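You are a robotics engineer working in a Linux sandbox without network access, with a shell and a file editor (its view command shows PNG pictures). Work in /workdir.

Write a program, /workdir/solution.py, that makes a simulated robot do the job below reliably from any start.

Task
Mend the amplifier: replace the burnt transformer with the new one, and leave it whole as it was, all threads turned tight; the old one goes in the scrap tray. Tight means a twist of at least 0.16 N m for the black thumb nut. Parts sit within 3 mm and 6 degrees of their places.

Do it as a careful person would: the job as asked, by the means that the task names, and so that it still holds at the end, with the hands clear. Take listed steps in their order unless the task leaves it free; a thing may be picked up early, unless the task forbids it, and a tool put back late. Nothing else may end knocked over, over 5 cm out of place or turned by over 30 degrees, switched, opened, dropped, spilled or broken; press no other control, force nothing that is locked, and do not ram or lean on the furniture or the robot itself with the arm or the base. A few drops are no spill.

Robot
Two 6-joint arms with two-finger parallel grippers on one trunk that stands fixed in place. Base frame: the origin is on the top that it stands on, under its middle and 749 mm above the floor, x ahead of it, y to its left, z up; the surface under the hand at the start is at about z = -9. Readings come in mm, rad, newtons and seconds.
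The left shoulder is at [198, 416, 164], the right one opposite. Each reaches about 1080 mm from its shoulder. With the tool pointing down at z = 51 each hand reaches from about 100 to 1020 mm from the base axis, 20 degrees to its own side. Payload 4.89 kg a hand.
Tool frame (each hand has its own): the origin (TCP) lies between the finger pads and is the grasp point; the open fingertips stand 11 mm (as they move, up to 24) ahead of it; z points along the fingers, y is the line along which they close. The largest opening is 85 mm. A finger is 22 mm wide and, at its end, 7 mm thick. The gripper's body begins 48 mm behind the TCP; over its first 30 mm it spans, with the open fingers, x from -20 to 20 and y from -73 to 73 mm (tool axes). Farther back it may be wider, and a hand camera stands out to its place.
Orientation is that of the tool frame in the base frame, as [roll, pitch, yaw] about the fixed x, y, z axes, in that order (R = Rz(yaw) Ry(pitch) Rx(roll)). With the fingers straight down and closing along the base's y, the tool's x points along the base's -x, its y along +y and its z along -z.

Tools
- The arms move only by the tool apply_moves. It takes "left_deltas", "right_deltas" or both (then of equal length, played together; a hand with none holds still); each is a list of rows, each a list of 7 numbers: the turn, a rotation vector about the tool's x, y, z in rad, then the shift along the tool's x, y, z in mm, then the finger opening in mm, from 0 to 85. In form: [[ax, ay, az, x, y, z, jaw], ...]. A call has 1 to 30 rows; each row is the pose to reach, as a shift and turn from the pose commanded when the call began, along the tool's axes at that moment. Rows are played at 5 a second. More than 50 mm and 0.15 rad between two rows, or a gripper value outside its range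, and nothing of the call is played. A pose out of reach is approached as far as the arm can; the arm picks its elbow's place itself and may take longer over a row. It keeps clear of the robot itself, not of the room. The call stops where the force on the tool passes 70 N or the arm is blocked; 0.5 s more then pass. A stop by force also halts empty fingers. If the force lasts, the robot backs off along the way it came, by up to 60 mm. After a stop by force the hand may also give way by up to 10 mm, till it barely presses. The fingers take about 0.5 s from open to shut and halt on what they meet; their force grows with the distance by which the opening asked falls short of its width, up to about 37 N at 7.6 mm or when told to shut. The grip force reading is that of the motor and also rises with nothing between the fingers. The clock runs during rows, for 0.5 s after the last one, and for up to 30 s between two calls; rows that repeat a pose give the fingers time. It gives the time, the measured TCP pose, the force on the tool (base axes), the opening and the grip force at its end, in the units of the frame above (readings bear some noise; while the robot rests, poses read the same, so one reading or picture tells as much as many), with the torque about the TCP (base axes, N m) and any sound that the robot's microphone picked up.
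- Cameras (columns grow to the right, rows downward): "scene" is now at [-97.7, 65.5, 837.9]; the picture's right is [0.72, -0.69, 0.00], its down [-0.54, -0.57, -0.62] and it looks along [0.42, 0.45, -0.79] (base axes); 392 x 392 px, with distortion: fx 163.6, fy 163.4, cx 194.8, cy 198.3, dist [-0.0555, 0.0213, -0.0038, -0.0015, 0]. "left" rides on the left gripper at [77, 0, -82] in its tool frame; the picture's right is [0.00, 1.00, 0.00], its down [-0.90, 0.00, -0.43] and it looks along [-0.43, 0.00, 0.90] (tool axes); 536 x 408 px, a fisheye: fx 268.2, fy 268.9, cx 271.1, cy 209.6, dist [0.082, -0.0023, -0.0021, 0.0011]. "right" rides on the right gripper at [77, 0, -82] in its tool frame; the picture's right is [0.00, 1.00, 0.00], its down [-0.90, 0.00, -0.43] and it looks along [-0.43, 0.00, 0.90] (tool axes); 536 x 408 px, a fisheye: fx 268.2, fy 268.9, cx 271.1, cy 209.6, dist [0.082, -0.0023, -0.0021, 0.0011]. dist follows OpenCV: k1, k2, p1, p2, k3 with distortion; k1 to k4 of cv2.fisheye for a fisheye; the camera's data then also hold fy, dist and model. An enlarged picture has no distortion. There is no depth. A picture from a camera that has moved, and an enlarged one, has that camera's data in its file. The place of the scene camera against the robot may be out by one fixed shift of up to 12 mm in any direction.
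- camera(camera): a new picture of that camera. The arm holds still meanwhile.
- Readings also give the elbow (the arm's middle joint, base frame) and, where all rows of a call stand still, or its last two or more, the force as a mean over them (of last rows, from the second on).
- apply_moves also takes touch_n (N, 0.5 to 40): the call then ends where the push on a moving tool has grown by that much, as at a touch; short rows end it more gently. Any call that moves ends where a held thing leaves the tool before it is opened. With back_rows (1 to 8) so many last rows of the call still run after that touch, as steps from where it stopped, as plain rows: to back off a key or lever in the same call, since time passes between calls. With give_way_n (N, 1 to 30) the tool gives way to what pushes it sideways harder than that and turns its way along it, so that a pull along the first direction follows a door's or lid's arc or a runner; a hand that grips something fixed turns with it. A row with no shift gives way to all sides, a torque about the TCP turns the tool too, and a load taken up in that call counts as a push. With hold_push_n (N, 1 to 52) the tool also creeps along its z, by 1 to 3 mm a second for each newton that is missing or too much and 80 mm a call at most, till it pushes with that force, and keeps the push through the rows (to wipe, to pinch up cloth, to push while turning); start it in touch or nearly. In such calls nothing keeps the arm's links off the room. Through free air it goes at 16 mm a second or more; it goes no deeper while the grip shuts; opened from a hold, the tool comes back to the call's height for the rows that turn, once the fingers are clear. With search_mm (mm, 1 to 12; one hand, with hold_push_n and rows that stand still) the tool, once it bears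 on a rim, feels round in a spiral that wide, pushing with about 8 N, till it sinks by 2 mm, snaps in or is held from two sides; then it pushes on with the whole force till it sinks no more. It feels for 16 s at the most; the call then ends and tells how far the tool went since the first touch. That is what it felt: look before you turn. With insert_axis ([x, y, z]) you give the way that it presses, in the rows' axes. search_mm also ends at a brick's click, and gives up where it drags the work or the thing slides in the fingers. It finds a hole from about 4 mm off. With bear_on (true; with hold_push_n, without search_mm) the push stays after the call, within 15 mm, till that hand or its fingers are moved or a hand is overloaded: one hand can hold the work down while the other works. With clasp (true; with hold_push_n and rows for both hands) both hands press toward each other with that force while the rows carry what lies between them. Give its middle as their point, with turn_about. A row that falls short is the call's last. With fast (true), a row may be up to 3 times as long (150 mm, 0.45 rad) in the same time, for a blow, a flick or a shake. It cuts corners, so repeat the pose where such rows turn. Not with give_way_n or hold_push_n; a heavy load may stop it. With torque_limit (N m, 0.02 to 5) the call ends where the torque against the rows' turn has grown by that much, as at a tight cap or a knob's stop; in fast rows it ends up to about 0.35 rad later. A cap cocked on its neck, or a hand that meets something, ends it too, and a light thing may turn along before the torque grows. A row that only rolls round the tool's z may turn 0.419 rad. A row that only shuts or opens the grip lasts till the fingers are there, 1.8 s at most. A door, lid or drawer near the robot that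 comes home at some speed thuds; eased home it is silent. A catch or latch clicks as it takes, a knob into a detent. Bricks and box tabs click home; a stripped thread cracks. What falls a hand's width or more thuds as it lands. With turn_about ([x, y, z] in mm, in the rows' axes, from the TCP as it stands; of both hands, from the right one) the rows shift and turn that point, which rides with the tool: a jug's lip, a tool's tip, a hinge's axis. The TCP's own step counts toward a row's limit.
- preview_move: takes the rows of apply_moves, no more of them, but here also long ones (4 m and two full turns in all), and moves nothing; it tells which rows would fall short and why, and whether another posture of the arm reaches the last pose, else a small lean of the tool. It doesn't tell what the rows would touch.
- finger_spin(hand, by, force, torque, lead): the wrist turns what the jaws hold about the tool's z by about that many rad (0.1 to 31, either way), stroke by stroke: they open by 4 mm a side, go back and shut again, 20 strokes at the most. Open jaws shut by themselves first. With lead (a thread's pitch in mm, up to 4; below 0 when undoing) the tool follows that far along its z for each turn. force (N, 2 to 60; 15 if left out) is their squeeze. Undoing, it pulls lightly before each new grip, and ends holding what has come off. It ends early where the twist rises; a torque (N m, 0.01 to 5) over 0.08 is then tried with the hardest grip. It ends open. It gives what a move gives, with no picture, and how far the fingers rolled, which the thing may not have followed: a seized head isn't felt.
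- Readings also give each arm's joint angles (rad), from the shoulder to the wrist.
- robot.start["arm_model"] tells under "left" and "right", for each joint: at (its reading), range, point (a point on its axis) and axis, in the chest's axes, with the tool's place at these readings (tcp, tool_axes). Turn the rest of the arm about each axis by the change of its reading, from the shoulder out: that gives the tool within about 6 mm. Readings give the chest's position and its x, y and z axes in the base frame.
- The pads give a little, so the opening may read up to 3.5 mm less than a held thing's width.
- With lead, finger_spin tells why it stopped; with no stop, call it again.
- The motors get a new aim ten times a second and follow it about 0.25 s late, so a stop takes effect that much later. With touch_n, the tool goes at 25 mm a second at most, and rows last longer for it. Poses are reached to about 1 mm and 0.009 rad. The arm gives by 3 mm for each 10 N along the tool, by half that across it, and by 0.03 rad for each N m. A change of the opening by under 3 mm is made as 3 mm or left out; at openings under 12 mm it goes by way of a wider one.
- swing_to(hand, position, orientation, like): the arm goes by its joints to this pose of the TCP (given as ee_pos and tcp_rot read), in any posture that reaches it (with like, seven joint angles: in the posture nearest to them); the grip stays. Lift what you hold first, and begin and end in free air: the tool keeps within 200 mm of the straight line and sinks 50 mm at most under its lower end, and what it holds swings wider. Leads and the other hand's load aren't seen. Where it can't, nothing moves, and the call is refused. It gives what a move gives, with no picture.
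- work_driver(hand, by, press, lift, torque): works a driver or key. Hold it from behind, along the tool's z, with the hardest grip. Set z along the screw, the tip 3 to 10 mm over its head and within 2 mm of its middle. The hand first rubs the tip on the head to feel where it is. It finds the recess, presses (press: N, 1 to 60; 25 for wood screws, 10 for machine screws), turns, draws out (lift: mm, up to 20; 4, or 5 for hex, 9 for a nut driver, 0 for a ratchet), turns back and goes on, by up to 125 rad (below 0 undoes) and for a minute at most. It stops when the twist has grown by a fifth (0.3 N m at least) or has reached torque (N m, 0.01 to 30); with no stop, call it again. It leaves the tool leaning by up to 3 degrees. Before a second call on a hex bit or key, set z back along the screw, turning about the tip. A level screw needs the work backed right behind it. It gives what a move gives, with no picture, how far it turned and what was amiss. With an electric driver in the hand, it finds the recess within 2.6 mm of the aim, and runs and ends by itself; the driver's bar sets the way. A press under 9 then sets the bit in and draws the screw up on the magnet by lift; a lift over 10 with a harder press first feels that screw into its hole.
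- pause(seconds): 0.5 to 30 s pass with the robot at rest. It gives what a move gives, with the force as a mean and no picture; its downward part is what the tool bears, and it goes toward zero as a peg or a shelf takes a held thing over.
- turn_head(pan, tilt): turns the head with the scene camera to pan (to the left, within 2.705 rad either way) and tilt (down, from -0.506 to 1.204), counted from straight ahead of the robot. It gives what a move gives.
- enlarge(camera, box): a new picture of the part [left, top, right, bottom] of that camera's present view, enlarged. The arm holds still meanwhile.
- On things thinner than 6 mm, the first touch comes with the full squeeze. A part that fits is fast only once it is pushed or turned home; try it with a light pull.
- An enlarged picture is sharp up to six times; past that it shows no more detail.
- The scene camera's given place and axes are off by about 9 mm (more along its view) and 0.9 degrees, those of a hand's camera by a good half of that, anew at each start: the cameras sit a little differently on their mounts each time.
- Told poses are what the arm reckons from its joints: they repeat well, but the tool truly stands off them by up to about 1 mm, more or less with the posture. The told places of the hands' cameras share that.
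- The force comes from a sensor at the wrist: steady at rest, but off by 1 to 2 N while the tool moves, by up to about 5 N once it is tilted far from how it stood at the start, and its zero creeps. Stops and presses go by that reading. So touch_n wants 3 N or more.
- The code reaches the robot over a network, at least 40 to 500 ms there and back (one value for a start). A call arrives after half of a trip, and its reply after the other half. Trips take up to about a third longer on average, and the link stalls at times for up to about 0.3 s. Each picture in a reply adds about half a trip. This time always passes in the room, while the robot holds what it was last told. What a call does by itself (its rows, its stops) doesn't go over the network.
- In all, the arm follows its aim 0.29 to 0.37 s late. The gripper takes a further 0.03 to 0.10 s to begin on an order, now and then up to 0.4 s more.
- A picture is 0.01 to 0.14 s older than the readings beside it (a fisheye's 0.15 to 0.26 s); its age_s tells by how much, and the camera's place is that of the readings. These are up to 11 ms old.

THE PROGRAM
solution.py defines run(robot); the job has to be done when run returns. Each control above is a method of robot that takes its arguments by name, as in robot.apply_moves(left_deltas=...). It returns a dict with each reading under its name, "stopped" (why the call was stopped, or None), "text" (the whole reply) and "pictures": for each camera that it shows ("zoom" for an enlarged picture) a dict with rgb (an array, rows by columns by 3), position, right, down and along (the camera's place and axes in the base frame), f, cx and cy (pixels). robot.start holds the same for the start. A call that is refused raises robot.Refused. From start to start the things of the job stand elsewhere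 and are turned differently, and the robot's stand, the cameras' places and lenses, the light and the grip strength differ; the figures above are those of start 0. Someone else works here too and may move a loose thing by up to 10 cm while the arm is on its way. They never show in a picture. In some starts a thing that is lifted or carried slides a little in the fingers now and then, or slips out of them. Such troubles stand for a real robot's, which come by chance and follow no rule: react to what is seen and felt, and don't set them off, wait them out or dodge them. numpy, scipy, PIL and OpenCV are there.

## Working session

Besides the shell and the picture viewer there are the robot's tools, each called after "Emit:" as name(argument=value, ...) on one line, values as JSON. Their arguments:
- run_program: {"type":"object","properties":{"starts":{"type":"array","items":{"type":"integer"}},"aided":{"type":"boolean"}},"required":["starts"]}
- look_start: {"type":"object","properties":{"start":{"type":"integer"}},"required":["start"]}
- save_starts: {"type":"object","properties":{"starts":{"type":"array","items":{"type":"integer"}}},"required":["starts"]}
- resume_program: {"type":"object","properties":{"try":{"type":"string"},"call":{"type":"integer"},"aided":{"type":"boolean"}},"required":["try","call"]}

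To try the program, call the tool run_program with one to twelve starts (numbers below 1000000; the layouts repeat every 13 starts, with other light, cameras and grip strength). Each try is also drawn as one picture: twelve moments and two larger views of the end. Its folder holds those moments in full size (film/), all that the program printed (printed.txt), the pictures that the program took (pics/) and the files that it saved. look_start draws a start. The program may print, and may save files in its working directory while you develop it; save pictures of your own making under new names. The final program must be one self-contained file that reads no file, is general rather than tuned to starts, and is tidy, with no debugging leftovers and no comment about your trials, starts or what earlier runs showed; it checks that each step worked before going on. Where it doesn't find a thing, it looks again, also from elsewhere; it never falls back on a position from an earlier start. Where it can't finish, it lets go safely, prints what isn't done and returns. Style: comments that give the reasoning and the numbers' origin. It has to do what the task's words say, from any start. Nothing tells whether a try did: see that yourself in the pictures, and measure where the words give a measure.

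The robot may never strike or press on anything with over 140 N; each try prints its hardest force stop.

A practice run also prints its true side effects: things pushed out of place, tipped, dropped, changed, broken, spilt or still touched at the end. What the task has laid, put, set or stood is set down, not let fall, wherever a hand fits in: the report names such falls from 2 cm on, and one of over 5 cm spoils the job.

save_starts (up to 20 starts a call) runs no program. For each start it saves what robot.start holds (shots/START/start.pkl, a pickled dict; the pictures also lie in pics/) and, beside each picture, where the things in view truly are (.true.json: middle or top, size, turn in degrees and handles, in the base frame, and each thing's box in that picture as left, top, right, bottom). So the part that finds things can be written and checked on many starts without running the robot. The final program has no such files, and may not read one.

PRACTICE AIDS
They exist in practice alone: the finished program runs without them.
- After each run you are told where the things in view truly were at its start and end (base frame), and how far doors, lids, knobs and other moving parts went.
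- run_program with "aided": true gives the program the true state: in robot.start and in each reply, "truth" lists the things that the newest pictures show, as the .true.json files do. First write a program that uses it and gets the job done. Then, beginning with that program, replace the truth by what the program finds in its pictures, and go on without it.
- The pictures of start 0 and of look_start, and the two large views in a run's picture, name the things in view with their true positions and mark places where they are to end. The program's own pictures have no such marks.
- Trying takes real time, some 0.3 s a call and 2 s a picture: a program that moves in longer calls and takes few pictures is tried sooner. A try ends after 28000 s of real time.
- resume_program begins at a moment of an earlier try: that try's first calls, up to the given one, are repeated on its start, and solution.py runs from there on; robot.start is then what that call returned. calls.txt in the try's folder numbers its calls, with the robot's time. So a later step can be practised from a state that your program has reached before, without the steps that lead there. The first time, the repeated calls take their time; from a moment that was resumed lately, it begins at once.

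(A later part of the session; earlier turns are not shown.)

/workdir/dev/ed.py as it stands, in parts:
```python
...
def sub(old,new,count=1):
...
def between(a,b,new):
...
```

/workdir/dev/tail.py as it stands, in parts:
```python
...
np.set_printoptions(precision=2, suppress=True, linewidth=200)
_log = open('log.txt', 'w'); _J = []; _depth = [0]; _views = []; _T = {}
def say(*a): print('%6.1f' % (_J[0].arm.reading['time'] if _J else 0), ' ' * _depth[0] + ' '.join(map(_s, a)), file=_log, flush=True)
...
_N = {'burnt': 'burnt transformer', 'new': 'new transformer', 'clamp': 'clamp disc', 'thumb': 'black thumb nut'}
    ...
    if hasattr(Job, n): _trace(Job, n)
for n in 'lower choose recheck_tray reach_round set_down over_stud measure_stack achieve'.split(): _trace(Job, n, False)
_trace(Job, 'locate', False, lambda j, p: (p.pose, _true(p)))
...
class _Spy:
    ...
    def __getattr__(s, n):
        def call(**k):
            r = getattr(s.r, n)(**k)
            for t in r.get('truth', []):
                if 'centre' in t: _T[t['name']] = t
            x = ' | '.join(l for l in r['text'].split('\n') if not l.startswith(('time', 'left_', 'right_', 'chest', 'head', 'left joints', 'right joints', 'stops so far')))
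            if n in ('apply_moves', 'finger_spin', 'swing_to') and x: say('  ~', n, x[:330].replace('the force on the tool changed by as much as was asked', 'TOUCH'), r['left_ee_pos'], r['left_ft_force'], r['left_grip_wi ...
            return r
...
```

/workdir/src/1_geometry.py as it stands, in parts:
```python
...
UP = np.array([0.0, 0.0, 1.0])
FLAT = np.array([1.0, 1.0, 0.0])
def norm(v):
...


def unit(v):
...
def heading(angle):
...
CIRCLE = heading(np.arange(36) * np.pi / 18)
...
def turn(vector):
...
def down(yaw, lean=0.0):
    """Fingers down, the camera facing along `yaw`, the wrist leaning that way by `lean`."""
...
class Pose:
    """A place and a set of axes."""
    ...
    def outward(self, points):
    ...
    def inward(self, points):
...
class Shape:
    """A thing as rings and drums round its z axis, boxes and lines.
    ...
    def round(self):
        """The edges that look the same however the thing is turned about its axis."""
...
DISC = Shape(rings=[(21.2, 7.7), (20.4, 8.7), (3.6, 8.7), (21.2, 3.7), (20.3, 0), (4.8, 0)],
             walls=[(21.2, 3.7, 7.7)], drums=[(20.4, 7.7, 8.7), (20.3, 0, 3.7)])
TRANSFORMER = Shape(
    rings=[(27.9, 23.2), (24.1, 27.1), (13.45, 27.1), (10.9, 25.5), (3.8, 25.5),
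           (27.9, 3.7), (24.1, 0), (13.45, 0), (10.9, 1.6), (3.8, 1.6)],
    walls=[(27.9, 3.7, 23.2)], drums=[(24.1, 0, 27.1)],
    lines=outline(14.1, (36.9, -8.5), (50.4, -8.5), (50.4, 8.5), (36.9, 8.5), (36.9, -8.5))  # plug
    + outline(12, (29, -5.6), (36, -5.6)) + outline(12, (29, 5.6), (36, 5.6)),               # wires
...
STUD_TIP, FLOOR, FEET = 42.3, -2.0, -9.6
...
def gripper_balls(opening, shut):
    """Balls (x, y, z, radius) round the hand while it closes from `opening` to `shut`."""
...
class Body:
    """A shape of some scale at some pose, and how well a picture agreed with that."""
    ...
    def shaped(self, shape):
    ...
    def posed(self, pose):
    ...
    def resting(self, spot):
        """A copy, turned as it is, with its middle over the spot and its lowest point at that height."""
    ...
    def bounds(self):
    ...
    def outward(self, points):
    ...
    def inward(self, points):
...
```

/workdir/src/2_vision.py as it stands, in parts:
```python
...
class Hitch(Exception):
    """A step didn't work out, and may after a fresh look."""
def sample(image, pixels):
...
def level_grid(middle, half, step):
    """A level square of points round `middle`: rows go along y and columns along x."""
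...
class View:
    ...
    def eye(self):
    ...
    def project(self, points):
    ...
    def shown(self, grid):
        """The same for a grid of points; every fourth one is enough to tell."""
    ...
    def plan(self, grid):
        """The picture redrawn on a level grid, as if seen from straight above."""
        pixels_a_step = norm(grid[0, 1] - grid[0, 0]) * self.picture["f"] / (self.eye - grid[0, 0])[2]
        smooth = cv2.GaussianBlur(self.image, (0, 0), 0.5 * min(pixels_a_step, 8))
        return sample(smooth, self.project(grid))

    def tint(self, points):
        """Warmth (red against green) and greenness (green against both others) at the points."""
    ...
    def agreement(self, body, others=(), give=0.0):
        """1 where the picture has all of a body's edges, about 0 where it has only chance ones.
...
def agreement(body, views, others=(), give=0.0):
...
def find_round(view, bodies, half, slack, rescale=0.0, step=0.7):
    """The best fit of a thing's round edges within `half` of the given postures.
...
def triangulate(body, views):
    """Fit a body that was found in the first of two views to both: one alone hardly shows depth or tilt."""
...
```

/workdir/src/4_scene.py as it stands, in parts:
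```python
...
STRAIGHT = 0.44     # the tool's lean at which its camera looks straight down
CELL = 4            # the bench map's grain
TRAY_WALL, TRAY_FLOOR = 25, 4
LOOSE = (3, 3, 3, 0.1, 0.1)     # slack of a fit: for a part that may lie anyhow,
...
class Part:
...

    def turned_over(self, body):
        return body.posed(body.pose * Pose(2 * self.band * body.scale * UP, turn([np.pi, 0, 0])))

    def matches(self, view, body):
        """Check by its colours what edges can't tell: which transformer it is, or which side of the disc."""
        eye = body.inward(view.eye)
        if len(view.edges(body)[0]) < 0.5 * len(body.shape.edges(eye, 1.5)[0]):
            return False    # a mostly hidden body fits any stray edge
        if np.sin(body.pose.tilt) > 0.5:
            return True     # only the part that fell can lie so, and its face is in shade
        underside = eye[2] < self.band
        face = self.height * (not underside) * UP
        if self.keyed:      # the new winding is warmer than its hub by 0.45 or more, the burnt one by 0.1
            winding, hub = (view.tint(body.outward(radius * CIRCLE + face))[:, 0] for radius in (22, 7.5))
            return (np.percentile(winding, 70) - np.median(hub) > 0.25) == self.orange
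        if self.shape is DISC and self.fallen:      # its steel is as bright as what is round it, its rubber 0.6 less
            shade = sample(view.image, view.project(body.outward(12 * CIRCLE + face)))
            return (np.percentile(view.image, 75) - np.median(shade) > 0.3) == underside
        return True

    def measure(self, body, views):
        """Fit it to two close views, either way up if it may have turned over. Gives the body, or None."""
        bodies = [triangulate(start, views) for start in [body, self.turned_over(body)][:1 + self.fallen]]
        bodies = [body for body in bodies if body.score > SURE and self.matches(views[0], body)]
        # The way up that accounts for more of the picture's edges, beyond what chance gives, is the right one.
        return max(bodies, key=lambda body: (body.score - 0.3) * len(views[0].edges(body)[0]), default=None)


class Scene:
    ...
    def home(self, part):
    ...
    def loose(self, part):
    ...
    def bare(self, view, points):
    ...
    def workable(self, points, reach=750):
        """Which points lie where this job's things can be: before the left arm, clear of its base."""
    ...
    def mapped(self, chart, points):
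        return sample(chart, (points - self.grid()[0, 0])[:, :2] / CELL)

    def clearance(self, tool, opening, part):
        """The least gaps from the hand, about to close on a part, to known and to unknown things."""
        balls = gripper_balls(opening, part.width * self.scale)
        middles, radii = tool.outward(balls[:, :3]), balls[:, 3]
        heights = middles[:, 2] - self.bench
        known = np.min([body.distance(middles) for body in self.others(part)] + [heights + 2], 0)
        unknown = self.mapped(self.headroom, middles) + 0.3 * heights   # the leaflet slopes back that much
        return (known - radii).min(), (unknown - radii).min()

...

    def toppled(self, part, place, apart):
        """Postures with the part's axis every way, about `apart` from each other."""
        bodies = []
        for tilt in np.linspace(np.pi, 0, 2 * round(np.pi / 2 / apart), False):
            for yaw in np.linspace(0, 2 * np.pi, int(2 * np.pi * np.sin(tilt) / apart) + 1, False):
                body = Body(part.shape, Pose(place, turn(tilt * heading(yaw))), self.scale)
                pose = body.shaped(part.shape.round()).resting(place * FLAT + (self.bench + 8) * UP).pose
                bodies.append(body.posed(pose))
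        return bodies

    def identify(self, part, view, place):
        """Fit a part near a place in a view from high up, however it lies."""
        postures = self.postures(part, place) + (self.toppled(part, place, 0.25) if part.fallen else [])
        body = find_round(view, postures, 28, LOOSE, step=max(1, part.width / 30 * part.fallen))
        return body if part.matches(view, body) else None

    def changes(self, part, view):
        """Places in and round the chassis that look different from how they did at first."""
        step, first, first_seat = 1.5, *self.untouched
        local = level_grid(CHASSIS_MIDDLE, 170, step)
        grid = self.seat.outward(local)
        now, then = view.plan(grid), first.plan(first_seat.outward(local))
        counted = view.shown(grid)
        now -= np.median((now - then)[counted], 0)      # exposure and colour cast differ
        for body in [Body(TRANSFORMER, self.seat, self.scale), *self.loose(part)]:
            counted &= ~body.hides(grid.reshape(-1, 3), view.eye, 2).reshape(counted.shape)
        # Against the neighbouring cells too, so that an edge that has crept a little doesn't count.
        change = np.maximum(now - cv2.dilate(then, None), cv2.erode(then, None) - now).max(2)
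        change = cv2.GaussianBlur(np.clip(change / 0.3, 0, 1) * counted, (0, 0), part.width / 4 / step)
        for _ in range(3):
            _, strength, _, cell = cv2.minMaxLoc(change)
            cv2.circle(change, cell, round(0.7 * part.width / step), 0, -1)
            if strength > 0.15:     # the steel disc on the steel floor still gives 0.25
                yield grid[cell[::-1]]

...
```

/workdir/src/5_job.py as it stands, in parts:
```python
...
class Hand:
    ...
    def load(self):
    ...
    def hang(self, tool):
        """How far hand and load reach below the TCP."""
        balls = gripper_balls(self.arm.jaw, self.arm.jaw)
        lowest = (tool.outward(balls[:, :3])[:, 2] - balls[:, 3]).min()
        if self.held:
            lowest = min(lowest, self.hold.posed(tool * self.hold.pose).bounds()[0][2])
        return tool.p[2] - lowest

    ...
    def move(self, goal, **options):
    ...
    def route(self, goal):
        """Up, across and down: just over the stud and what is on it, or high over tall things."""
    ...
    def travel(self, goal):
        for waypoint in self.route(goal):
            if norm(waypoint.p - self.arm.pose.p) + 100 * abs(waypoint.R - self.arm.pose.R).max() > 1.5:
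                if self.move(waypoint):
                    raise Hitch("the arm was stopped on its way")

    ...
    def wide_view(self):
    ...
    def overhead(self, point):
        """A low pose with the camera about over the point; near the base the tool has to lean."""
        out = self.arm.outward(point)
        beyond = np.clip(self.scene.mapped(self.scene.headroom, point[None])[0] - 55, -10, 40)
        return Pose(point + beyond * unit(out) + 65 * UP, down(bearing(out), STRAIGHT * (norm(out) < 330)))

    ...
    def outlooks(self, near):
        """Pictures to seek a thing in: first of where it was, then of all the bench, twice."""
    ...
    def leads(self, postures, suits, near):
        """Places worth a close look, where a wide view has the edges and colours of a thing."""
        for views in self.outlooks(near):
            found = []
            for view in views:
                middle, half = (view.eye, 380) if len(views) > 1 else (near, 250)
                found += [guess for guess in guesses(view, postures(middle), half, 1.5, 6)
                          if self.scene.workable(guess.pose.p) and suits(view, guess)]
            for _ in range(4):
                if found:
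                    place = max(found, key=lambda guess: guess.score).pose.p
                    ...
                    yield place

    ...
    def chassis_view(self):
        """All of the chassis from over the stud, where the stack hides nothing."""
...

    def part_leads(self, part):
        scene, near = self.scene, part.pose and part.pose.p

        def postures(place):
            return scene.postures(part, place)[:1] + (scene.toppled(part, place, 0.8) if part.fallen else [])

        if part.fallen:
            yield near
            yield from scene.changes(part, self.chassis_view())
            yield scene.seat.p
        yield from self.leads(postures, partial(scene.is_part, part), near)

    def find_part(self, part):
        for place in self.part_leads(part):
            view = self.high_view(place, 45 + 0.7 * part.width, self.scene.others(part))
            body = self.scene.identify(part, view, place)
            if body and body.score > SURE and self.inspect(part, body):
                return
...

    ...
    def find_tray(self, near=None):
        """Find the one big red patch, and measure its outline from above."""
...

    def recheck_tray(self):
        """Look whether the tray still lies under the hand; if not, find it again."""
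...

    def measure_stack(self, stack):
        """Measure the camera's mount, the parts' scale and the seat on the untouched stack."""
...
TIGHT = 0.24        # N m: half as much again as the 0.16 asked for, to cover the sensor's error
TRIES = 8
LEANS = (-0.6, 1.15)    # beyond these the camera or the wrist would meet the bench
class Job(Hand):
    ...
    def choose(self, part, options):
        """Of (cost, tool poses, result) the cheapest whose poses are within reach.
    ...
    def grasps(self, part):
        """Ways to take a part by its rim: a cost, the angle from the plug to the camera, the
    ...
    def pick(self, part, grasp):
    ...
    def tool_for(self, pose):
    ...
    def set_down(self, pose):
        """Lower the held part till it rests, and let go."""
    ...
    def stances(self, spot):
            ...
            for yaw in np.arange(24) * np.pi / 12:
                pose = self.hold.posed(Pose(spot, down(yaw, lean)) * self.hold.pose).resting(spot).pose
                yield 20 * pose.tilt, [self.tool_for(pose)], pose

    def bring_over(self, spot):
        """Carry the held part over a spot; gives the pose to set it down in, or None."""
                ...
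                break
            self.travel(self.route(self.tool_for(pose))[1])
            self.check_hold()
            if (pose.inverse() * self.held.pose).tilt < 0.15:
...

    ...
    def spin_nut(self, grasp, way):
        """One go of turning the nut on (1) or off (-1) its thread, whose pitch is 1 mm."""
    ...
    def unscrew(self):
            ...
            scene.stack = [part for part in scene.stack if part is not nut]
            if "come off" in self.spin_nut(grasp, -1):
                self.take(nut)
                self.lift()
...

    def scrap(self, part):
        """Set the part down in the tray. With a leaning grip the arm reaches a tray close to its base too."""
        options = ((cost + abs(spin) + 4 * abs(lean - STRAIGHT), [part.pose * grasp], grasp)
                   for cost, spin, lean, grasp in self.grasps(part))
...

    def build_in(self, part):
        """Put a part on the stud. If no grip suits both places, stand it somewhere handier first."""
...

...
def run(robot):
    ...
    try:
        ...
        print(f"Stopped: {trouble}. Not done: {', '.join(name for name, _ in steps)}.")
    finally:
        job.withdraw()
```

View /tmp/a.png

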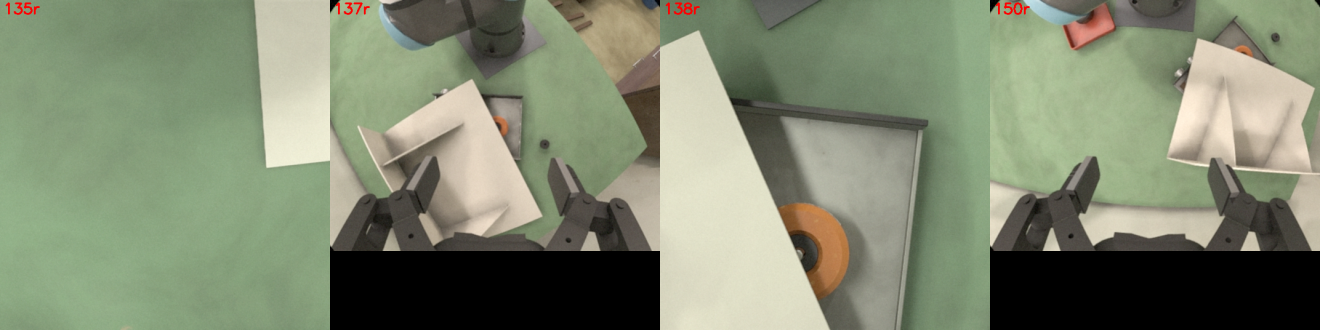

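```bash
cd /workdir && ./py - <<'E'
from ed import *
sub('''self.picture["f"] / (self.eye - grid[0, 0])[2]''','''self.picture["f"] / abs(self.eye - grid[0, 0])[2]''')
sub('''        if np.sin(body.pose.tilt) > 0.5:
            return True     # only''','''        # Seen edge on, its rings fit any straight edge, so the rim's two ends have to show as well.
        if abs(unit(eye)[2]) < 0.5 and view.agreement(body.shaped(Shape(walls=self.shape.walls)), give=0.5) < 0.18:
            return False
        if np.sin(body.pose.tilt) > 0.5:
            return True     # only''')
sub('''    def clearance(self, tool''','''    def open_ground(self, points):
        """Which points are clear of the tall things, so that something can have got there."""
        return self.workable(points) & (self.mapped(self.headroom, points) > 15)

    def clearance(self, tool''')
sub('''        return sample(chart, (points - self.grid()[0, 0])[:, :2] / CELL)
''','''        cells = (points - self.grid()[0, 0])[..., :2] / CELL
        return sample(chart, np.atleast_2d(cells)).reshape(cells.shape[:-1])
''')
sub("self.scene.mapped(self.scene.headroom, point[None])[0]","self.scene.mapped(self.scene.headroom, point)")
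sub('''        for body in [Body(TRANSFORMER, self.seat, self.scale), *self.loose(part)]:
''','''        counted &= self.open_ground(grid) & ~self.bare(view, grid)
        for body in [Body(TRANSFORMER, self.seat, self.scale), *self.loose(part)]:
''')
sub('''        for views in self.outlooks(near):
            found = []
''','''        possible = self.scene.workable if near is None else self.scene.open_ground
        for views in self.outlooks(near):
            found = []
''')
sub("if self.scene.workable(guess.pose.p) and suits(view, guess)]","if possible(guess.pose.p) and suits(view, guess)]")
sub('''                if self.move(waypoint):
''','''                # Far out there may be a wall, so there the hand goes by feel.
                if self.move(waypoint, **{"touch_n": 15} if norm(self.arm.outward(waypoint.p)) > 500 else {}):
''')
between('''    def recheck_tray(self):''','''    def measure_stack(''','''    def tray_below(self):
        """Look whether the tray still lies under the hand."""
        scene, view = self.scene, self.wide_view()
        grid = level_grid(scene.tray.pose.p + TRAY_WALL * UP, 110, CELL)
        inside = (abs(scene.tray.inward(grid))[..., :2] < scene.tray.shape.boxes.max((0, 1))[:2] - 12).all(2)
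        inside &= view.shown(grid)
        return (scene.bare(view, grid) & inside).sum() < 0.04 * inside.sum()

''')
sub('''            self.travel(self.route(self.tool_for(pose))[1])
''','''            self.travel(self.tool_for(pose) + 70 * UP)
''')
between('''        options = ((cost + abs(spin) + 4 * abs(lean - STRAIGHT)''','''    def build_in(''','''        self.find_tray(self.scene.tray.pose.p)
        options = ((cost + abs(spin) + 4 * abs(lean - STRAIGHT), [part.pose * grasp], grasp)
                   for cost, spin, lean, grasp in self.grasps(part))
        self.pick(part, self.choose(part, options))
        pose = self.bring_over(self.scene.tray.pose.p + TRAY_FLOOR * UP)
        if not (pose and self.tray_below()):
            raise Hitch("the tray has moved or can't be reached with this grip")
        self.set_down(pose)

''')
sub("lower choose recheck_tray","lower choose tray_below")
sub('''    finally:
        say('END''','''    finally:
        _Spy(robot).camera(camera='scene')
        for k, t in _T.items():
            if k not in _N.values() and (norm(np.subtract(t['centre'], _T0[k]['centre'])) > 1.5 and 'chassis' not in k): print('MOVED', k, _T0[k]['centre'], t['centre'], t['tilt'])
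        if _T and _T.get('amplifier leaflet', {}).get('when', 0) < _J[0].arm.reading['time'] - 100: print('leaflet not seen at end')
        say('END''')
sub("if 'centre' in t: _T[t['name']] = t","if 'centre' in t and 'battery' not in t['name']: t['when'] = r.get('time') or _J[0].arm.reading['time']; _T[t['name']] = t; _T0.setdefault(t['name'], t)")
sub("_views = []; _T = {}","_views = []; _T = {}; _T0 = {}")
E
./build inject; ./py dev/lint.py
```

```text
1779 solution.py
undefined names {}
undefined attrs {}
unused defs ['run']
unused globals []
long lines [(1188, 121), (1419, 124)]
```

Emit:
run_program(starts=[127,128,129], aided=true)

```text
start 127: the program ran to its end; ended at 1206 s after 597 calls; force stops 0; side effects: none; picture: runs/027_start127/film.png
truly, at the start (base frame, mm): amplifier chassis middle [463.0, 462.0, 22.0], turned -96.0 degrees; new transformer middle [239.0, 350.0, 9.0], turned -179.0 degrees; clamp disc middle [478.0, 517.0, 38.0], turned -96.0 degrees; black thumb nut middle [478.0, 517.0, 51.0], turned -25.0 degrees; burnt transformer middle [477.0, 505.0, 19.0], turned -96.0 degrees; scrap tray top [212.0, 72.0, -2.0], turned 18.0 degrees; amplifier leaflet middle [620.0, 152.0, 134.0], turned -127.0 degrees; scrap tray middle [212.0, 72.0, 6.0], turned -162.0 degrees
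truly, at the end (base frame, mm): amplifier chassis middle [462.0, 462.0, 22.0], turned -95.0 degrees; new transformer middle [239.0, 350.0, 9.0], turned -179.0 degrees; clamp disc middle [475.0, 517.0, 38.0], turned -95.0 degrees; black thumb nut middle [475.0, 517.0, 55.0], turned 96.0 degrees; burnt transformer middle [474.0, 505.0, 19.0], turned -95.0 degrees; scrap tray top [212.0, 72.0, -2.0], turned 18.0 degrees; amplifier leaflet middle [620.0, 152.0, 134.0], turned -127.0 degrees
Stopped: 8 goes at the thumb nut failed: the nut didn't come off. Not done: taking off the nut, taking off the disc, scrapping the burnt transformer, fitting the new transformer, putting the disc back, tightening the nut.

start 128: the program ran to its end; ended at 527 s after 228 calls; force stops 0; side effects: none; picture: runs/027_start128/film.png
truly, at the start (base frame, mm): amplifier chassis middle [243.0, 598.0, 22.0], turned -36.0 degrees; new transformer middle [301.0, 396.0, 10.0], turned -11.0 degrees; clamp disc middle [206.0, 635.0, 37.0], turned -36.0 degrees; black thumb nut middle [206.0, 635.0, 48.0], turned -36.0 degrees; burnt transformer middle [215.0, 629.0, 20.0], turned -36.0 degrees; scrap tray top [125.0, 244.0, 1.0], turned -153.0 degrees
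truly, at the end (base frame, mm): amplifier chassis middle [242.0, 598.0, 22.0], turned -36.0 degrees; new transformer middle [301.0, 396.0, 10.0], turned -11.0 degrees; clamp disc middle [205.0, 635.0, 37.0], turned -36.0 degrees; black thumb nut middle [206.0, 645.0, 49.0], turned -138.0 degrees; burnt transformer middle [214.0, 628.0, 20.0], turned -36.0 degrees; scrap tray top [125.0, 244.0, 1.0], turned -153.0 degrees; dimmer switch middle [254.0, -525.0, 26.0], turned -78.0 degrees
Stopped: I can't find the thumb nut. Not done: taking off the nut, taking off the disc, scrapping the burnt transformer, fitting the new transformer, putting the disc back, tightening the nut.

start 129: the program ran to its end; ended at 1044 s after 575 calls; force stops 1, the hardest at 70 N; side effects: none; picture: runs/027_start129/film.png
truly, at the start (base frame, mm): amplifier chassis middle [310.0, 690.0, 16.0], turned -96.0 degrees; new transformer middle [302.0, 469.0, 4.0], turned -47.0 degrees; clamp disc middle [324.0, 741.0, 31.0], turned -96.0 degrees; black thumb nut middle [324.0, 741.0, 43.0], turned -74.0 degrees; burnt transformer middle [322.0, 730.0, 14.0], turned -96.0 degrees; scrap tray top [225.0, 199.0, -5.0], turned 90.0 degrees; scrap tray middle [225.0, 199.0, 3.0], turned -90.0 degrees
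truly, at the end (base frame, mm): amplifier chassis middle [309.0, 690.0, 16.0], turned -96.0 degrees; new transformer middle [321.0, 730.0, 14.0], turned -96.0 degrees; clamp disc middle [322.0, 741.0, 31.0], turned -95.0 degrees; black thumb nut middle [323.0, 741.0, 42.0], turned -156.0 degrees; burnt transformer middle [219.0, 197.0, 8.0], turned -179.0 degrees; scrap tray top [225.0, 199.0, -5.0], turned 90.0 degrees; amplifier leaflet middle [543.0, 560.0, 131.0], turned -88.0 degrees; dimmer switch middle [316.0, -378.0, 17.0], turned -77.0 degrees; blue battery middle [320.0, -453.0, 8.0], turned -81.0 degrees; blue battery middle [325.0, -523.0, 8.0], turned 85.0 degrees; lantern deck middle [447.0, -480.0, 9.0], turned -72.0 degrees
The amplifier is mended and the burnt transformer is in the scrap tray.
```

```bash
cd /workdir && ./hs 027 | cut -c1-400; ./lg 027_start127 190 | grep -v recognise | sed -n '/clear_away/,$p' | head -24; ./lg 027_start128 120 | sed -n '/INJECTED/,$p' | head -24;  ./lg 027_start129 170 | grep -B5 -A3 'passed its'
```

```text
== 027_start127: ?chassis ?new C.thumb [thumb nut slipped] ?thumb C.thumb [nut didn't come off] C.thumb [nut didn't come off] C.thumb [nut didn't come off] C.thumb [nut didn't come off] C.thumb [nut didn't come off] C.thumb [nut didn't come off] C.thumb [nut didn't come off] [8 goes at thumb nut failed: nut didn't come off] 
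== 027_start128: ?chassis ?new C.thumb [thumb nut slipped] ?thumb [I can't find thumb nut] 
== 027_start129: ?chassis ?new C.thumb C.clamp [clamp disc slipped] ?clamp C.clamp S [burnt transformer slipped] ?burnt S B.new [new transformer slipped] ?new B.new B.clamp B.thumb [thumb nut slipped] ?thumb B.thumb T 
 106.8 > clear_away thumb
 106.8 < choose [0.0 -0.0 26.3 y-45.0 t180.0]
 111.2 fit (V17) ([477.9 517.0 43.8 y-96.0 t0.0] s1.050 q0.73)
 117.4 ~ finger_spin fingers rolled: -15.01 | strokes: 6 (477.50 517.30 72.80) (0.30 0.20 0.40) 39.10
 185.4 < choose [-0.0 -0.0 26.3 y-157.5 t180.0]
 192.1 fit (V18) ([477.5 517.1 46.5 y0.0 t0.0] s1.050 q0.77)
 198.2 ~ finger_spin fingers rolled: -12.217 | strokes: 5 | stopped: it has come off its thread and is still held (477.50 517.20 79.20) (0.10 -0.30 0.00) 26.40
 250.6 < take [0.3 0.6 26.3 y1.6 t179.2] s1.060 q0.71 w/s 25.14
 250.6 > park
 250.6 < choose [477.9 644.1 -4.8 y-136.6 t0.8]
 256.5 INJECTED
 258.0 !! Hitch the thumb nut slipped out of the fingers
 258.0 > let_go
 269.8 < locate_chassis True [477.7 517.3 5.2 y-96.0 t0.0]
 269.8 > find_part thumb
 290.8 triang (V25 V26) [477.7 517.1 47.7 y-0.2 t0.0] s1.050 q0.78
 290.8 triang (V25 V26) [477.7 517.1 67.0 y-0.2 t180.0] s1.050 q0.52
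 290.8 < refit_seat [477.7 517.0 5.2 y-95.8 t0.0]
 290.8 FOUND thumb [477.7 517.1 47.7 y-0.2 t0.0] TRUE [477.0, 517.0, 55.0] y95.0 t0 z[48.0, 62.0] seatxy [ 0.11 -0.66]
 290.8 < locate [477.7 517.1 47.7 y-0.2 t0.0] TRUE [477.0, 517.0, 55.0] y95.0 t0 z[48.0, 62.0]
 290.8 > clear_away thumb
 290.8 < choose [-0.0 -0.0 26.3 y-157.5 t180.0]
 294.6 fit (V27) ([477.7 517.1 47.7 y-0.2 t0.0] s1.050 q0.77)
 300.8 ~ finger_spin fingers rolled: -0.227 | strokes: 2 | stopped: the twist at the wrist rose to the torque asked for (478.20 517.80 74.90) (0.10 -0.10 0.30) 38.90
 337.8 INJECTED
 339.5 !! Hitch the thumb nut slipped out of the fingers
 339.5 > let_go
 345.1 recognise V21 [137.5 734.6 20.2 y-134.9 t3.3] s0.965 q0.03
 349.9 recognise V22 [205.2 634.9 6.2 y-36.4 t0.0] s0.965 q0.65
 349.9 < locate_chassis True [205.1 634.9 6.2 y-36.2 t0.0]
 349.9 > find_part thumb
 355.6 recognise V23 [160.5 698.7 21.0 y71.1 t107.7] s0.965 q0.11
 362.9 recognise V25 [209.2 652.3 8.1 y9.6 t38.2] s0.965 q0.48
 367.0 recognise V26 [174.4 648.0 13.1 y21.1 t62.8] s0.965 q0.51
 374.9 recognise V28 [236.7 610.7 6.0 y0.6 t17.0] s0.965 q0.47
 379.5 recognise V29 [300.0 566.3 13.6 y-35.0 t87.1] s0.965 q0.60
 384.6 recognise V30 [115.5 631.2 9.6 y34.5 t75.4] s0.965 q0.41
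 390.4 recognise V31 [232.5 548.6 72.7 y-34.2 t86.5] s0.965 q0.45
 421.9 recognise V37 [290.8 401.0 32.7 y-0.3 t14.0] s0.965 q0.63
 427.7 recognise V38 [290.6 401.1 23.0 y0.8 t18.0] s0.965 q0.55
 433.6 triang (V38 V39) [290.8 398.7 13.1 y0.3 t7.3] s0.965 q0.35
 433.6 triang (V38 V39) [290.9 396.4 31.3 y0.8 t180.0] s0.965 q0.25
 440.6 recognise V40 [188.4 644.2 20.5 y94.0 t104.0] s0.965 q0.50
 445.0 recognise V41 [256.9 530.0 60.1 y-31.4 t86.7] s0.965 q0.47
 449.3 recognise V42 [277.9 535.2 6.7 y-34.1 t86.4] s0.965 q0.65
 455.5 recognise V43 [277.9 534.8 0.8 y-37.2 t92.1] s0.965 q0.76
 462.0 triang (V43 V44) [277.3 535.1 0.3 y-37.3 t92.3] s0.965 q0.56
 462.0 triang (V43 V44) [288.0 549.5 0.1 y-36.8 t88.8] s0.965 q0.58
 649.6 FOUND new [281.4 588.4 9.5 y-64.5 t9.0] TRUE [286.0, 577.0, 21.0] y-65.0 t9 z[1.0, 42.0] seatxy [166.83 -19.29]
 649.6 < locate [281.4 588.4 9.5 y-64.5 t9.0] TRUE [286.0, 577.0, 21.0] y-65.0 t9 z[1.0, 42.0]
 649.6 > build_in new
 649.6 < choose [-1.5 0.6 21.5 y-22.5 t165.7]
 657.6 fit (V73) ([281.5 588.0 9.4 y-64.4 t9.0] s0.986 q0.90)
 665.1 ~ R3 the force on the tool passed its limit at 70 N (the readings are from after the stop) (281.50 586.10 31.90) (-0.50 -0.50 0.80) 54.80
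 667.6 < take [-4.6 0.1 22.2 y-22.9 t165.4] s0.986 q0.86 w/s 55.60
 674.6 recognise V75 [322.7 740.5 -0.3 y-96.2 t0.0] s0.986 q0.73
 674.6 < locate_chassis True [323.1 740.7 -0.3 y-96.3 t0.0]
```

```bash
cd /workdir && ./py - <<'E'
from ed import *
sub('''            if "come off" in self.spin_nut(grasp, -1):
''','''            if self.spin_nut(grasp, -1):    # it has come off, or has stopped at the thread's end
''')
between('''    def toppled(self, part, place, apart):''','''    def changes(''','''    def toppled(self, part, place, apart):
        """Postures resting on a place, with the part's axis every way, about `apart` from each other."""
        bodies = []
        for tilt in np.linspace(np.pi, 0, 2 * round(np.pi / 2 / apart) + 1):
            for yaw in np.linspace(0, 2 * np.pi, int(2 * np.pi * np.sin(tilt) / apart) + 1, False):
                body = Body(part.shape.round(), Pose(place, turn(tilt * heading(yaw))), self.scale)
                bodies.append(body.resting(place).shaped(part.shape))
        return bodies

    def identify(self, part, view, place):
        """Fit a part near a place in a view from high up, however it lies."""
        postures = self.postures(part, place) + (self.toppled(part, place, 0.25) if part.fallen else [])
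        body = find_round(view, postures, 28, LOOSE, step=max(1, part.width / 30 * part.fallen))
        return body if part.matches(view, body) else None

''')
between('''    def part_leads(self, part):''','''    def find_part(''','''    def part_leads(self, part):
        """Where to seek a part: where it was let go, at what has changed, on the stack, and then anywhere."""
        scene, near = self.scene, part.pose and part.pose.p

        def grounded(place):
            return place * FLAT + (scene.seat.p[2] + FLOOR) * UP

        def postures(place):
            return scene.toppled(part, grounded(place), 0.8) if part.fallen else scene.postures(part, place)[:1]

        if part.fallen:
            yield grounded(near)
            yield from map(grounded, scene.changes(part, self.chassis_view()))
            yield scene.home(part).p
        yield from map(grounded, self.leads(postures, partial(scene.is_part, part), near))

''')
E
./build inject; ./py dev/lint.py
```

```text
1782 solution.py
undefined names {}
undefined attrs {}
unused defs ['run']
unused globals []
long lines [(1191, 121), (1422, 124)]
```

Emit:
run_program(starts=[127,128,130,131], aided=true)

```text
start 127: the program ran to its end; ended at 1234 s after 819 calls; force stops 0; side effects: none; picture: runs/028_start127/film.png
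truly, at the start (base frame, mm): amplifier chassis middle [463.0, 462.0, 22.0], turned -96.0 degrees; new transformer middle [239.0, 350.0, 9.0], turned -179.0 degrees; clamp disc middle [478.0, 517.0, 38.0], turned -96.0 degrees; black thumb nut middle [478.0, 517.0, 51.0], turned -25.0 degrees; burnt transformer middle [477.0, 505.0, 19.0], turned -96.0 degrees; scrap tray top [212.0, 72.0, -2.0], turned 18.0 degrees; amplifier leaflet middle [620.0, 152.0, 134.0], turned -127.0 degrees; scrap tray middle [212.0, 72.0, 6.0], turned -162.0 degrees
truly, at the end (base frame, mm): amplifier chassis middle [463.0, 462.0, 22.0], turned -96.0 degrees; new transformer middle [476.0, 506.0, 19.0], turned -96.0 degrees; clamp disc middle [419.0, 605.0, 9.0], turned -55.0 degrees; black thumb nut middle [478.0, 644.0, 2.0], turned 119.0 degrees; burnt transformer middle [211.0, 73.0, 13.0], turned 134.0 degrees; scrap tray top [212.0, 72.0, -2.0], turned 18.0 degrees
Stopped: I can't find the clamp disc. Not done: putting the disc back, tightening the nut.

start 128: the program ran to its end; ended at 1686 s after 978 calls; force stops 0; side effects: none; picture: runs/028_start128/film.png
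truly, at the start (base frame, mm): amplifier chassis middle [243.0, 598.0, 22.0], turned -36.0 degrees; new transformer middle [301.0, 396.0, 10.0], turned -11.0 degrees; clamp disc middle [206.0, 635.0, 37.0], turned -36.0 degrees; black thumb nut middle [206.0, 635.0, 48.0], turned -36.0 degrees; burnt transformer middle [215.0, 629.0, 20.0], turned -36.0 degrees; scrap tray top [125.0, 244.0, 1.0], turned -153.0 degrees
truly, at the end (base frame, mm): amplifier chassis middle [242.0, 597.0, 22.0], turned -35.0 degrees; new transformer middle [213.0, 628.0, 20.0], turned -35.0 degrees; clamp disc middle [204.0, 633.0, 37.0], turned -44.0 degrees; black thumb nut middle [205.0, 634.0, 48.0], turned 180.0 degrees; burnt transformer middle [141.0, 244.0, 14.0], turned 151.0 degrees; scrap tray top [125.0, 244.0, 1.0], turned -153.0 degrees; amplifier leaflet middle [527.0, 431.0, 120.0], turned -92.0 degrees; dimmer switch middle [254.0, -525.0, 26.0], turned -78.0 degrees; scrap tray middle [125.0, 244.0, 9.0], turned 27.0 degrees
The amplifier is mended and the burnt transformer is in the scrap tray.

start 130: the program ran to its end; ended at 1099 s after 661 calls; force stops 0; side effects: none; picture: runs/028_start130/film.png
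truly, at the start (base frame, mm): amplifier chassis middle [290.0, 542.0, 17.0], turned -123.0 degrees; new transformer middle [226.0, 273.0, 5.0], turned 106.0 degrees; clamp disc middle [326.0, 582.0, 32.0], turned -123.0 degrees; black thumb nut middle [326.0, 582.0, 44.0], turned 154.0 degrees; burnt transformer middle [320.0, 573.0, 14.0], turned -123.0 degrees; scrap tray top [343.0, 117.0, -5.0], turned 105.0 degrees; amplifier leaflet middle [572.0, 341.0, 116.0], turned -80.0 degrees; scrap tray middle [343.0, 117.0, 3.0], turned -75.0 degrees
truly, at the end (base frame, mm): amplifier chassis middle [290.0, 542.0, 17.0], turned -123.0 degrees; new transformer middle [320.0, 573.0, 14.0], turned -122.0 degrees; clamp disc middle [326.0, 582.0, 32.0], turned -130.0 degrees; black thumb nut middle [326.0, 582.0, 43.0], turned 113.0 degrees; burnt transformer middle [343.0, 120.0, 9.0], turned 150.0 degrees; scrap tray top [343.0, 117.0, -5.0], turned 105.0 degrees; amplifier leaflet middle [572.0, 341.0, 116.0], turned -80.0 degrees; dimmer switch middle [334.0, -481.0, 20.0], turned -75.0 degrees
The amplifier is mended and the burnt transformer is in the scrap tray.

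start 131: the program ran to its end; ended at 1463 s after 810 calls; force stops 0; side effects: none; picture: runs/028_start131/film.png
truly, at the start (base frame, mm): amplifier chassis middle [527.0, 436.0, 22.0], turned -116.0 degrees; new transformer middle [425.0, 289.0, 10.0], turned 139.0 degrees; clamp disc middle [556.0, 478.0, 36.0], turned -116.0 degrees; black thumb nut middle [556.0, 478.0, 47.0], turned -116.0 degrees; burnt transformer middle [552.0, 468.0, 19.0], turned -116.0 degrees; scrap tray top [206.0, 94.0, 1.0], turned 62.0 degrees; amplifier leaflet middle [583.0, 80.0, 127.0], turned -132.0 degrees; scrap tray middle [206.0, 94.0, 10.0], turned -118.0 degrees
truly, at the end (base frame, mm): amplifier chassis middle [526.0, 436.0, 22.0], turned -116.0 degrees; new transformer middle [551.0, 469.0, 19.0], turned -116.0 degrees; clamp disc middle [555.0, 479.0, 36.0], turned -78.0 degrees; black thumb nut middle [555.0, 479.0, 49.0], turned -153.0 degrees; burnt transformer middle [205.0, 95.0, 14.0], turned 179.0 degrees; scrap tray top [206.0, 94.0, 1.0], turned 62.0 degrees; amplifier leaflet middle [583.0, 80.0, 127.0], turned -132.0 degrees
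Stopped: 8 goes at the thumb nut failed: the thumb nut didn't come to rest where it should. Not done: tightening the nut.
```

```bash
cd /workdir && cat runs/028_start128/printed.txt; cat > dev/track.py <<'E'
import pickle,sys,glob,numpy as np
for r in sorted(glob.glob('/workdir/runs/%s*/views.pkl'%sys.argv[1])):
    V=pickle.load(open(r,'rb')); out=''
    for k in sys.argv[2:]:
        last=None
        for i,v in enumerate(V):
            t=[t for n,t in v['truth'].items() if k in n]
            if t and (last is None or np.linalg.norm(np.subtract(t[0]['centre'],last))>3): last=t[0]['centre']; out+=' %s V%d %s t%s'%(k,i,last,t[0]['tilt'])
    print(r.split('/')[-2],out)
E
./py dev/track.py '02[5-8]_start128' leaflet; ./hs 028 | cut -c1-700; ./lg 028_start131 170 | grep -v recognise | tac | sed '/INJECTED/q' | tac | head -32
```

```text
The amplifier is mended and the burnt transformer is in the scrap tray.
025_start128  leaflet V0 [527.0, 431.0, 120.0] t0 leaflet V62 [555.0, 431.0, 120.0] t0 leaflet V78 [579.0, 429.0, 120.0] t0 leaflet V79 [583.0, 427.0, 120.0] t0 leaflet V80 [610.0, 421.0, 126.0] t5
026_start128  leaflet V0 [527.0, 431.0, 120.0] t0 leaflet V134 [534.0, 434.0, 120.0] t0 leaflet V135 [477.0, 489.0, 120.0] t0 leaflet V136 [344.0, 692.0, 48.0] t115
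027_start128  leaflet V0 [527.0, 431.0, 120.0] t0
028_start128  leaflet V0 [527.0, 431.0, 120.0] t0
== 028_start127: ?chassis ?new C.thumb [thumb nut slipped] ?thumb C.thumb [thumb nut doesn't come free] C.thumb C.clamp [clamp disc slipped] ?clamp C.clamp S [burnt transformer slipped] ?chassis ?burnt S B.new [new transformer slipped] ?new B.new C.new [new transformer slipped] B.new C.new ?new B.new C.new B.new C.new B.new B.clamp [clamp disc slipped] ?clamp [I can't find clamp disc] 
== 028_start128: ?chassis ?new C.thumb [thumb nut slipped] ?thumb C.thumb [fingers didn't get down beside thumb nut] C.thumb C.clamp S [burnt transformer slipped] ?burnt S S ?burnt B.new C.new B.new [new transformer slipped] ?new B.new C.new ?new B.new C.new B.new B.clamp [clamp disc slipped] ?clamp B.clamp C.clamp ?clamp B.clamp B.thumb [thumb nut slipped] ?thumb B.thumb C.thumb B.thumb C.thumb B.thumb T 
== 028_start130: ?chassis ?new C.thumb [thumb nut slipped] ?thumb C.thumb C.thumb [thumb nut didn't come to rest where it should] C.clamp S B.new [new transformer slipped] ?new B.new B.clamp [clamp disc slipped] ?clamp B.clamp B.thumb [thumb nut slipped] ?thumb B.thumb T 
== 028_start131: ?chassis ?new C.thumb [thumb nut slipped] ?thumb C.thumb C.clamp S [burnt transformer slipped] ?burnt S B.new [new transformer slipped] ?new B.new C.new [fingers didn't get down beside new transformer] B.new C.new [fingers didn't get down beside new transformer] B.new C.new B.new B.clamp [clamp disc slipped] ?clamp B.clamp C.clamp B.clamp B.thumb [thumb nut slipped] ?thumb B.thumb C.thumb B.thumb C.thumb [thumb nut didn't come to rest where it should] [thumb nut didn't come to rest where it should] [thumb nut didn't come to rest where it should] [thumb nut didn't come to rest where it should] [thumb nut didn't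 come to rest where it should] B.thumb [8 goes at thumb nut failed
1138.3 INJECTED
1139.8 !! Hitch the thumb nut slipped out of the fingers
1139.8 > let_go
1151.9 < locate_chassis True [555.6 478.4 5.5 y-115.9 t0.0]
1151.9 > find_part thumb
1181.3 triang (V125 V126) [461.8 515.5 -6.7 y0.0 t0.0] s0.962 q0.74
1181.3 triang (V125 V126) [461.8 515.5 10.9 y0.0 t180.0] s0.962 q0.76
1181.3 FOUND thumb [461.8 515.5 10.9 y0.0 t180.0] TRUE [462.0, 516.0, 4.0] y179.0 t180 z[-3.0, 10.0] seatxy [ 7.03 -100.62]
1181.3 < locate [461.8 515.5 10.9 y0.0 t180.0] TRUE [462.0, 516.0, 4.0] y179.0 t180 z[-3.0, 10.0]
1181.3 > build_in thumb
1181.3 > clear_away thumb
1181.3 < choose [-8.5 -8.5 -9.4 y45.0 t65.9]
1188.7 fit (V127) ([462.2 515.6 10.5 y0.0 t179.8] s0.962 q0.80)
1198.9 < take [-4.0 0.3 15.8 y-67.3 t65.8] s0.962 q0.80 w/s 24.84
1201.9 > park
1201.9 < choose [425.6 524.9 7.4 y-20.0 t79.8]
1210.0 < check_hold True [-4.3 0.2 16.4 y-67.4 t66.2] s0.962 q0.67 world [426.1 525.4 77.0 y-19.9 t79.5]
1215.9 ~ R3 TOUCH (419.70 513.40 22.80) (0.90 1.70 2.20) 23.90
1217.5 < lower 4.27
1231.6 triang (V131 V132) [427.5 525.3 9.8 y-26.9 t86.0] s0.962 q0.54
1231.6 triang (V131 V132) [437.5 541.8 9.8 y-20.7 t97.6] s0.962 q0.42
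1231.6 < locate [427.5 525.3 9.8 y-26.9 t86.0] TRUE [432.0, 531.0, 9.0] y149.0 t90 z[-7.0, 26.0]
1231.6 > build_in thumb
1231.6 > clear_away thumb
1231.6 < choose [-9.3 -9.1 19.9 y-135.7 t145.5]
1236.9 fit (V133) ([427.9 525.3 9.3 y-29.2 t88.0] s0.962 q0.54)
1246.2 < take [-0.0 0.0 23.7 y-129.9 t145.5] s0.962 q0.45 w/s 24.53
1249.3 > park
1249.3 < choose [419.7 522.7 -2.0 y-15.9 t17.3]
1254.5 < check_hold True [4.5 -0.0 18.7 y-129.1 t142.9] s0.962 q0.48 world [414.8 519.1 71.3 y-16.2 t20.0]
1261.0 ~ R4 TOUCH (417.50 521.90 22.90) (1.20 0.90 0.50) 23.60
1262.6 < lower 5.82
```

```bash
cd /workdir && ./lg 028_start127 150 | tac | sed '/INJECTED/q' | tac | head -16;  ./lg 028_start127 150 | grep FOUND | tail -1; ./lg 028_start131 150 | tail -22 | head -18 | grep -v recog
```

```text
1076.1 INJECTED
1077.5 !! Hitch the clamp disc slipped out of the fingers
1077.5 > let_go
1081.9 recognise V150 [432.3 561.6 17.9 y-13.1 t12.2] s1.049 q0.18
1085.9 recognise V151 [477.0 517.7 4.8 y-95.7 t0.0] s1.049 q0.77
1085.9 < locate_chassis True [476.9 517.7 4.8 y-94.8 t0.0]
1085.9 > find_part clamp
1090.8 recognise V152 [468.2 535.8 16.7 y156.4 t165.3] s1.049 q0.71
1096.8 recognise V154 [420.5 605.6 -2.4 y-0.2 t17.4] s1.049 q0.71
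1100.5 recognise V155 [496.5 657.9 -34.3 y-12.9 t55.8] s1.049 q0.40
1104.1 recognise V156 [419.6 603.0 3.0 y0.2 t29.5] s1.049 q0.79
1108.0 recognise V157 [468.4 532.4 3.4 y0.2 t5.9] s1.049 q0.69
1115.1 recognise V159 [520.6 417.3 6.5 y-0.6 t17.1] s1.049 q0.54
1118.6 recognise V160 [506.9 335.7 11.6 y-7.1 t95.3] s1.049 q0.71
1124.0 recognise V161 [397.6 541.0 28.4 y85.3 t90.2] s1.049 q0.46
1127.5 recognise V162 [394.6 507.0 24.4 y93.1 t91.1] s1.049 q0.54
1230.0 FOUND clamp [441.5 548.4 -5.3 y-13.4 t0.1] TRUE [419.0, 605.0, 9.0] y-55.0 t30 z[-10.0, 28.0] seatxy [-82.12 -65.07]
1356.3 triang (V152 V153) [413.5 523.1 -3.3 y-0.1 t0.0] s0.962 q0.78
1356.3 triang (V152 V153) [413.4 523.1 14.6 y-0.1 t180.0] s0.962 q0.52
1356.3 < locate [413.5 523.1 -3.3 y-0.1 t0.0] TRUE [414.0, 523.0, 4.0] y-158.0 t0 z[-3.0, 10.0]
1356.3 > build_in thumb
1356.3 < choose [-0.0 -0.0 26.4 y-135.0 t180.0]
1360.7 fit (V154) ([413.5 523.0 -3.3 y-0.1 t0.0] s0.962 q0.73)
1370.3 < take [0.3 -0.3 25.8 y-135.0 t179.7] s0.965 q0.67 w/s 24.53
1376.9 < locate_chassis True [555.3 478.6 5.5 y-115.8 t0.0]
1379.0 < check_hold True [1.0 0.4 25.5 y-135.0 t178.8] s0.965 q0.75 world [523.9 514.8 57.4 y-22.6 t1.3]
1383.8 > start_nut
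1383.8 ~ R5 TOUCH (555.30 478.90 70.60) (0.10 0.20 0.60) 23.60
1385.4 < lower -0.40
1385.4 ~ finger_spin fingers rolled: 18.326 | strokes: 7 (554.70 479.00 66.70) (0.50 0.10 0.50) 35.60
1459.6 triang (V158 V159) [554.8 478.9 42.0 y-0.0 t0.0] s0.962 q0.76
1459.6 < refit_seat [554.4 479.2 5.5 y-115.0 t0.0]
1459.6 < locate [554.8 478.9 42.0 y-0.0 t0.0] TRUE [555.0, 479.0, 49.0] y-153.0 t0 z[42.0, 55.0]
```

```bash
cd /workdir && ./py - <<'E'
from ed import *
between('''        if np.sin(body.pose.tilt) > 0.5:
            return True     # only''','''    def measure(self''','''        # A tilted face may lie in shade; but then only the part that fell can lie so.
        slope, underside = np.sin(body.pose.tilt), eye[2] < self.band
        face = self.height * (not underside) * UP
        if self.keyed and slope < 0.5:
            # The new winding is warmer than its hub by 0.45 or more, the burnt one by 0.1.
            winding, hub = (view.tint(body.outward(radius * CIRCLE + face))[:, 0] for radius in (22, 7.5))
            return (np.percentile(winding, 70) - np.median(hub) > 0.25) == self.orange
        if self.shape is DISC and self.fallen and slope < 0.2:
            # Its steel side is as bright as what is round it, its rubber side 0.6 less.
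            shade = sample(view.image, view.project(body.outward(12 * CIRCLE + face)))
            return (np.percentile(view.image, 75) - np.median(shade) > 0.3) == underside
        return True

''')
sub('''    def turned_over(self, body):
        return body.posed(body.pose * Pose(2 * self.band * body.scale * UP, turn([np.pi, 0, 0])))
''','''    def either_way_up(self, body):
        """The body and, if the part may have turned over, the same the other way up."""
        over = body.posed(body.pose * Pose(2 * self.band * body.scale * UP, turn([np.pi, 0, 0])))
        return [body, over] if self.fallen else [body]
''')
sub('''        """Fit it to two close views, either way up if it may have turned over. Gives the body, or None."""
        bodies = [triangulate(start, views) for start in [body, self.turned_over(body)][:1 + self.fallen]]
''','''        """Fit it to two close views. Gives the body, or None."""
        bodies = [triangulate(start, views) for start in self.either_way_up(body)]
''')
sub("return body if part.matches(view, body) else None","return body if any(part.matches(view, way) for way in part.either_way_up(body)) else None")
sub('''                pose = self.hold.posed(Pose(spot, down(yaw, lean)) * self.hold.pose).resting(spot).pose
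                yield 20 * pose.tilt, [self.tool_for(pose)], pose
''','''                tool = Pose(spot, down(yaw, lean))
                low, high = self.hold.posed(tool * self.hold.pose).bounds()
                tool += (spot - (low + high) / 2) * FLAT + self.hang(tool) * UP
                yield 20 * (tool * self.hold.pose).tilt, [tool], tool * self.hold.pose
''')
sub('''        balls = gripper_balls(self.arm.jaw, self.arm.jaw)
''','''        opening = max(self.arm.jaw, self.arm.opening * bool(self.held))
        balls = gripper_balls(opening, opening)
''')
sub("TRIES = 8","TRIES = 10")
E
./build inject; ./py dev/lint.py
```

```text
1788 solution.py
undefined names {}
undefined attrs {}
unused defs ['run']
unused globals []
long lines [(1195, 121), (1428, 124)]
```

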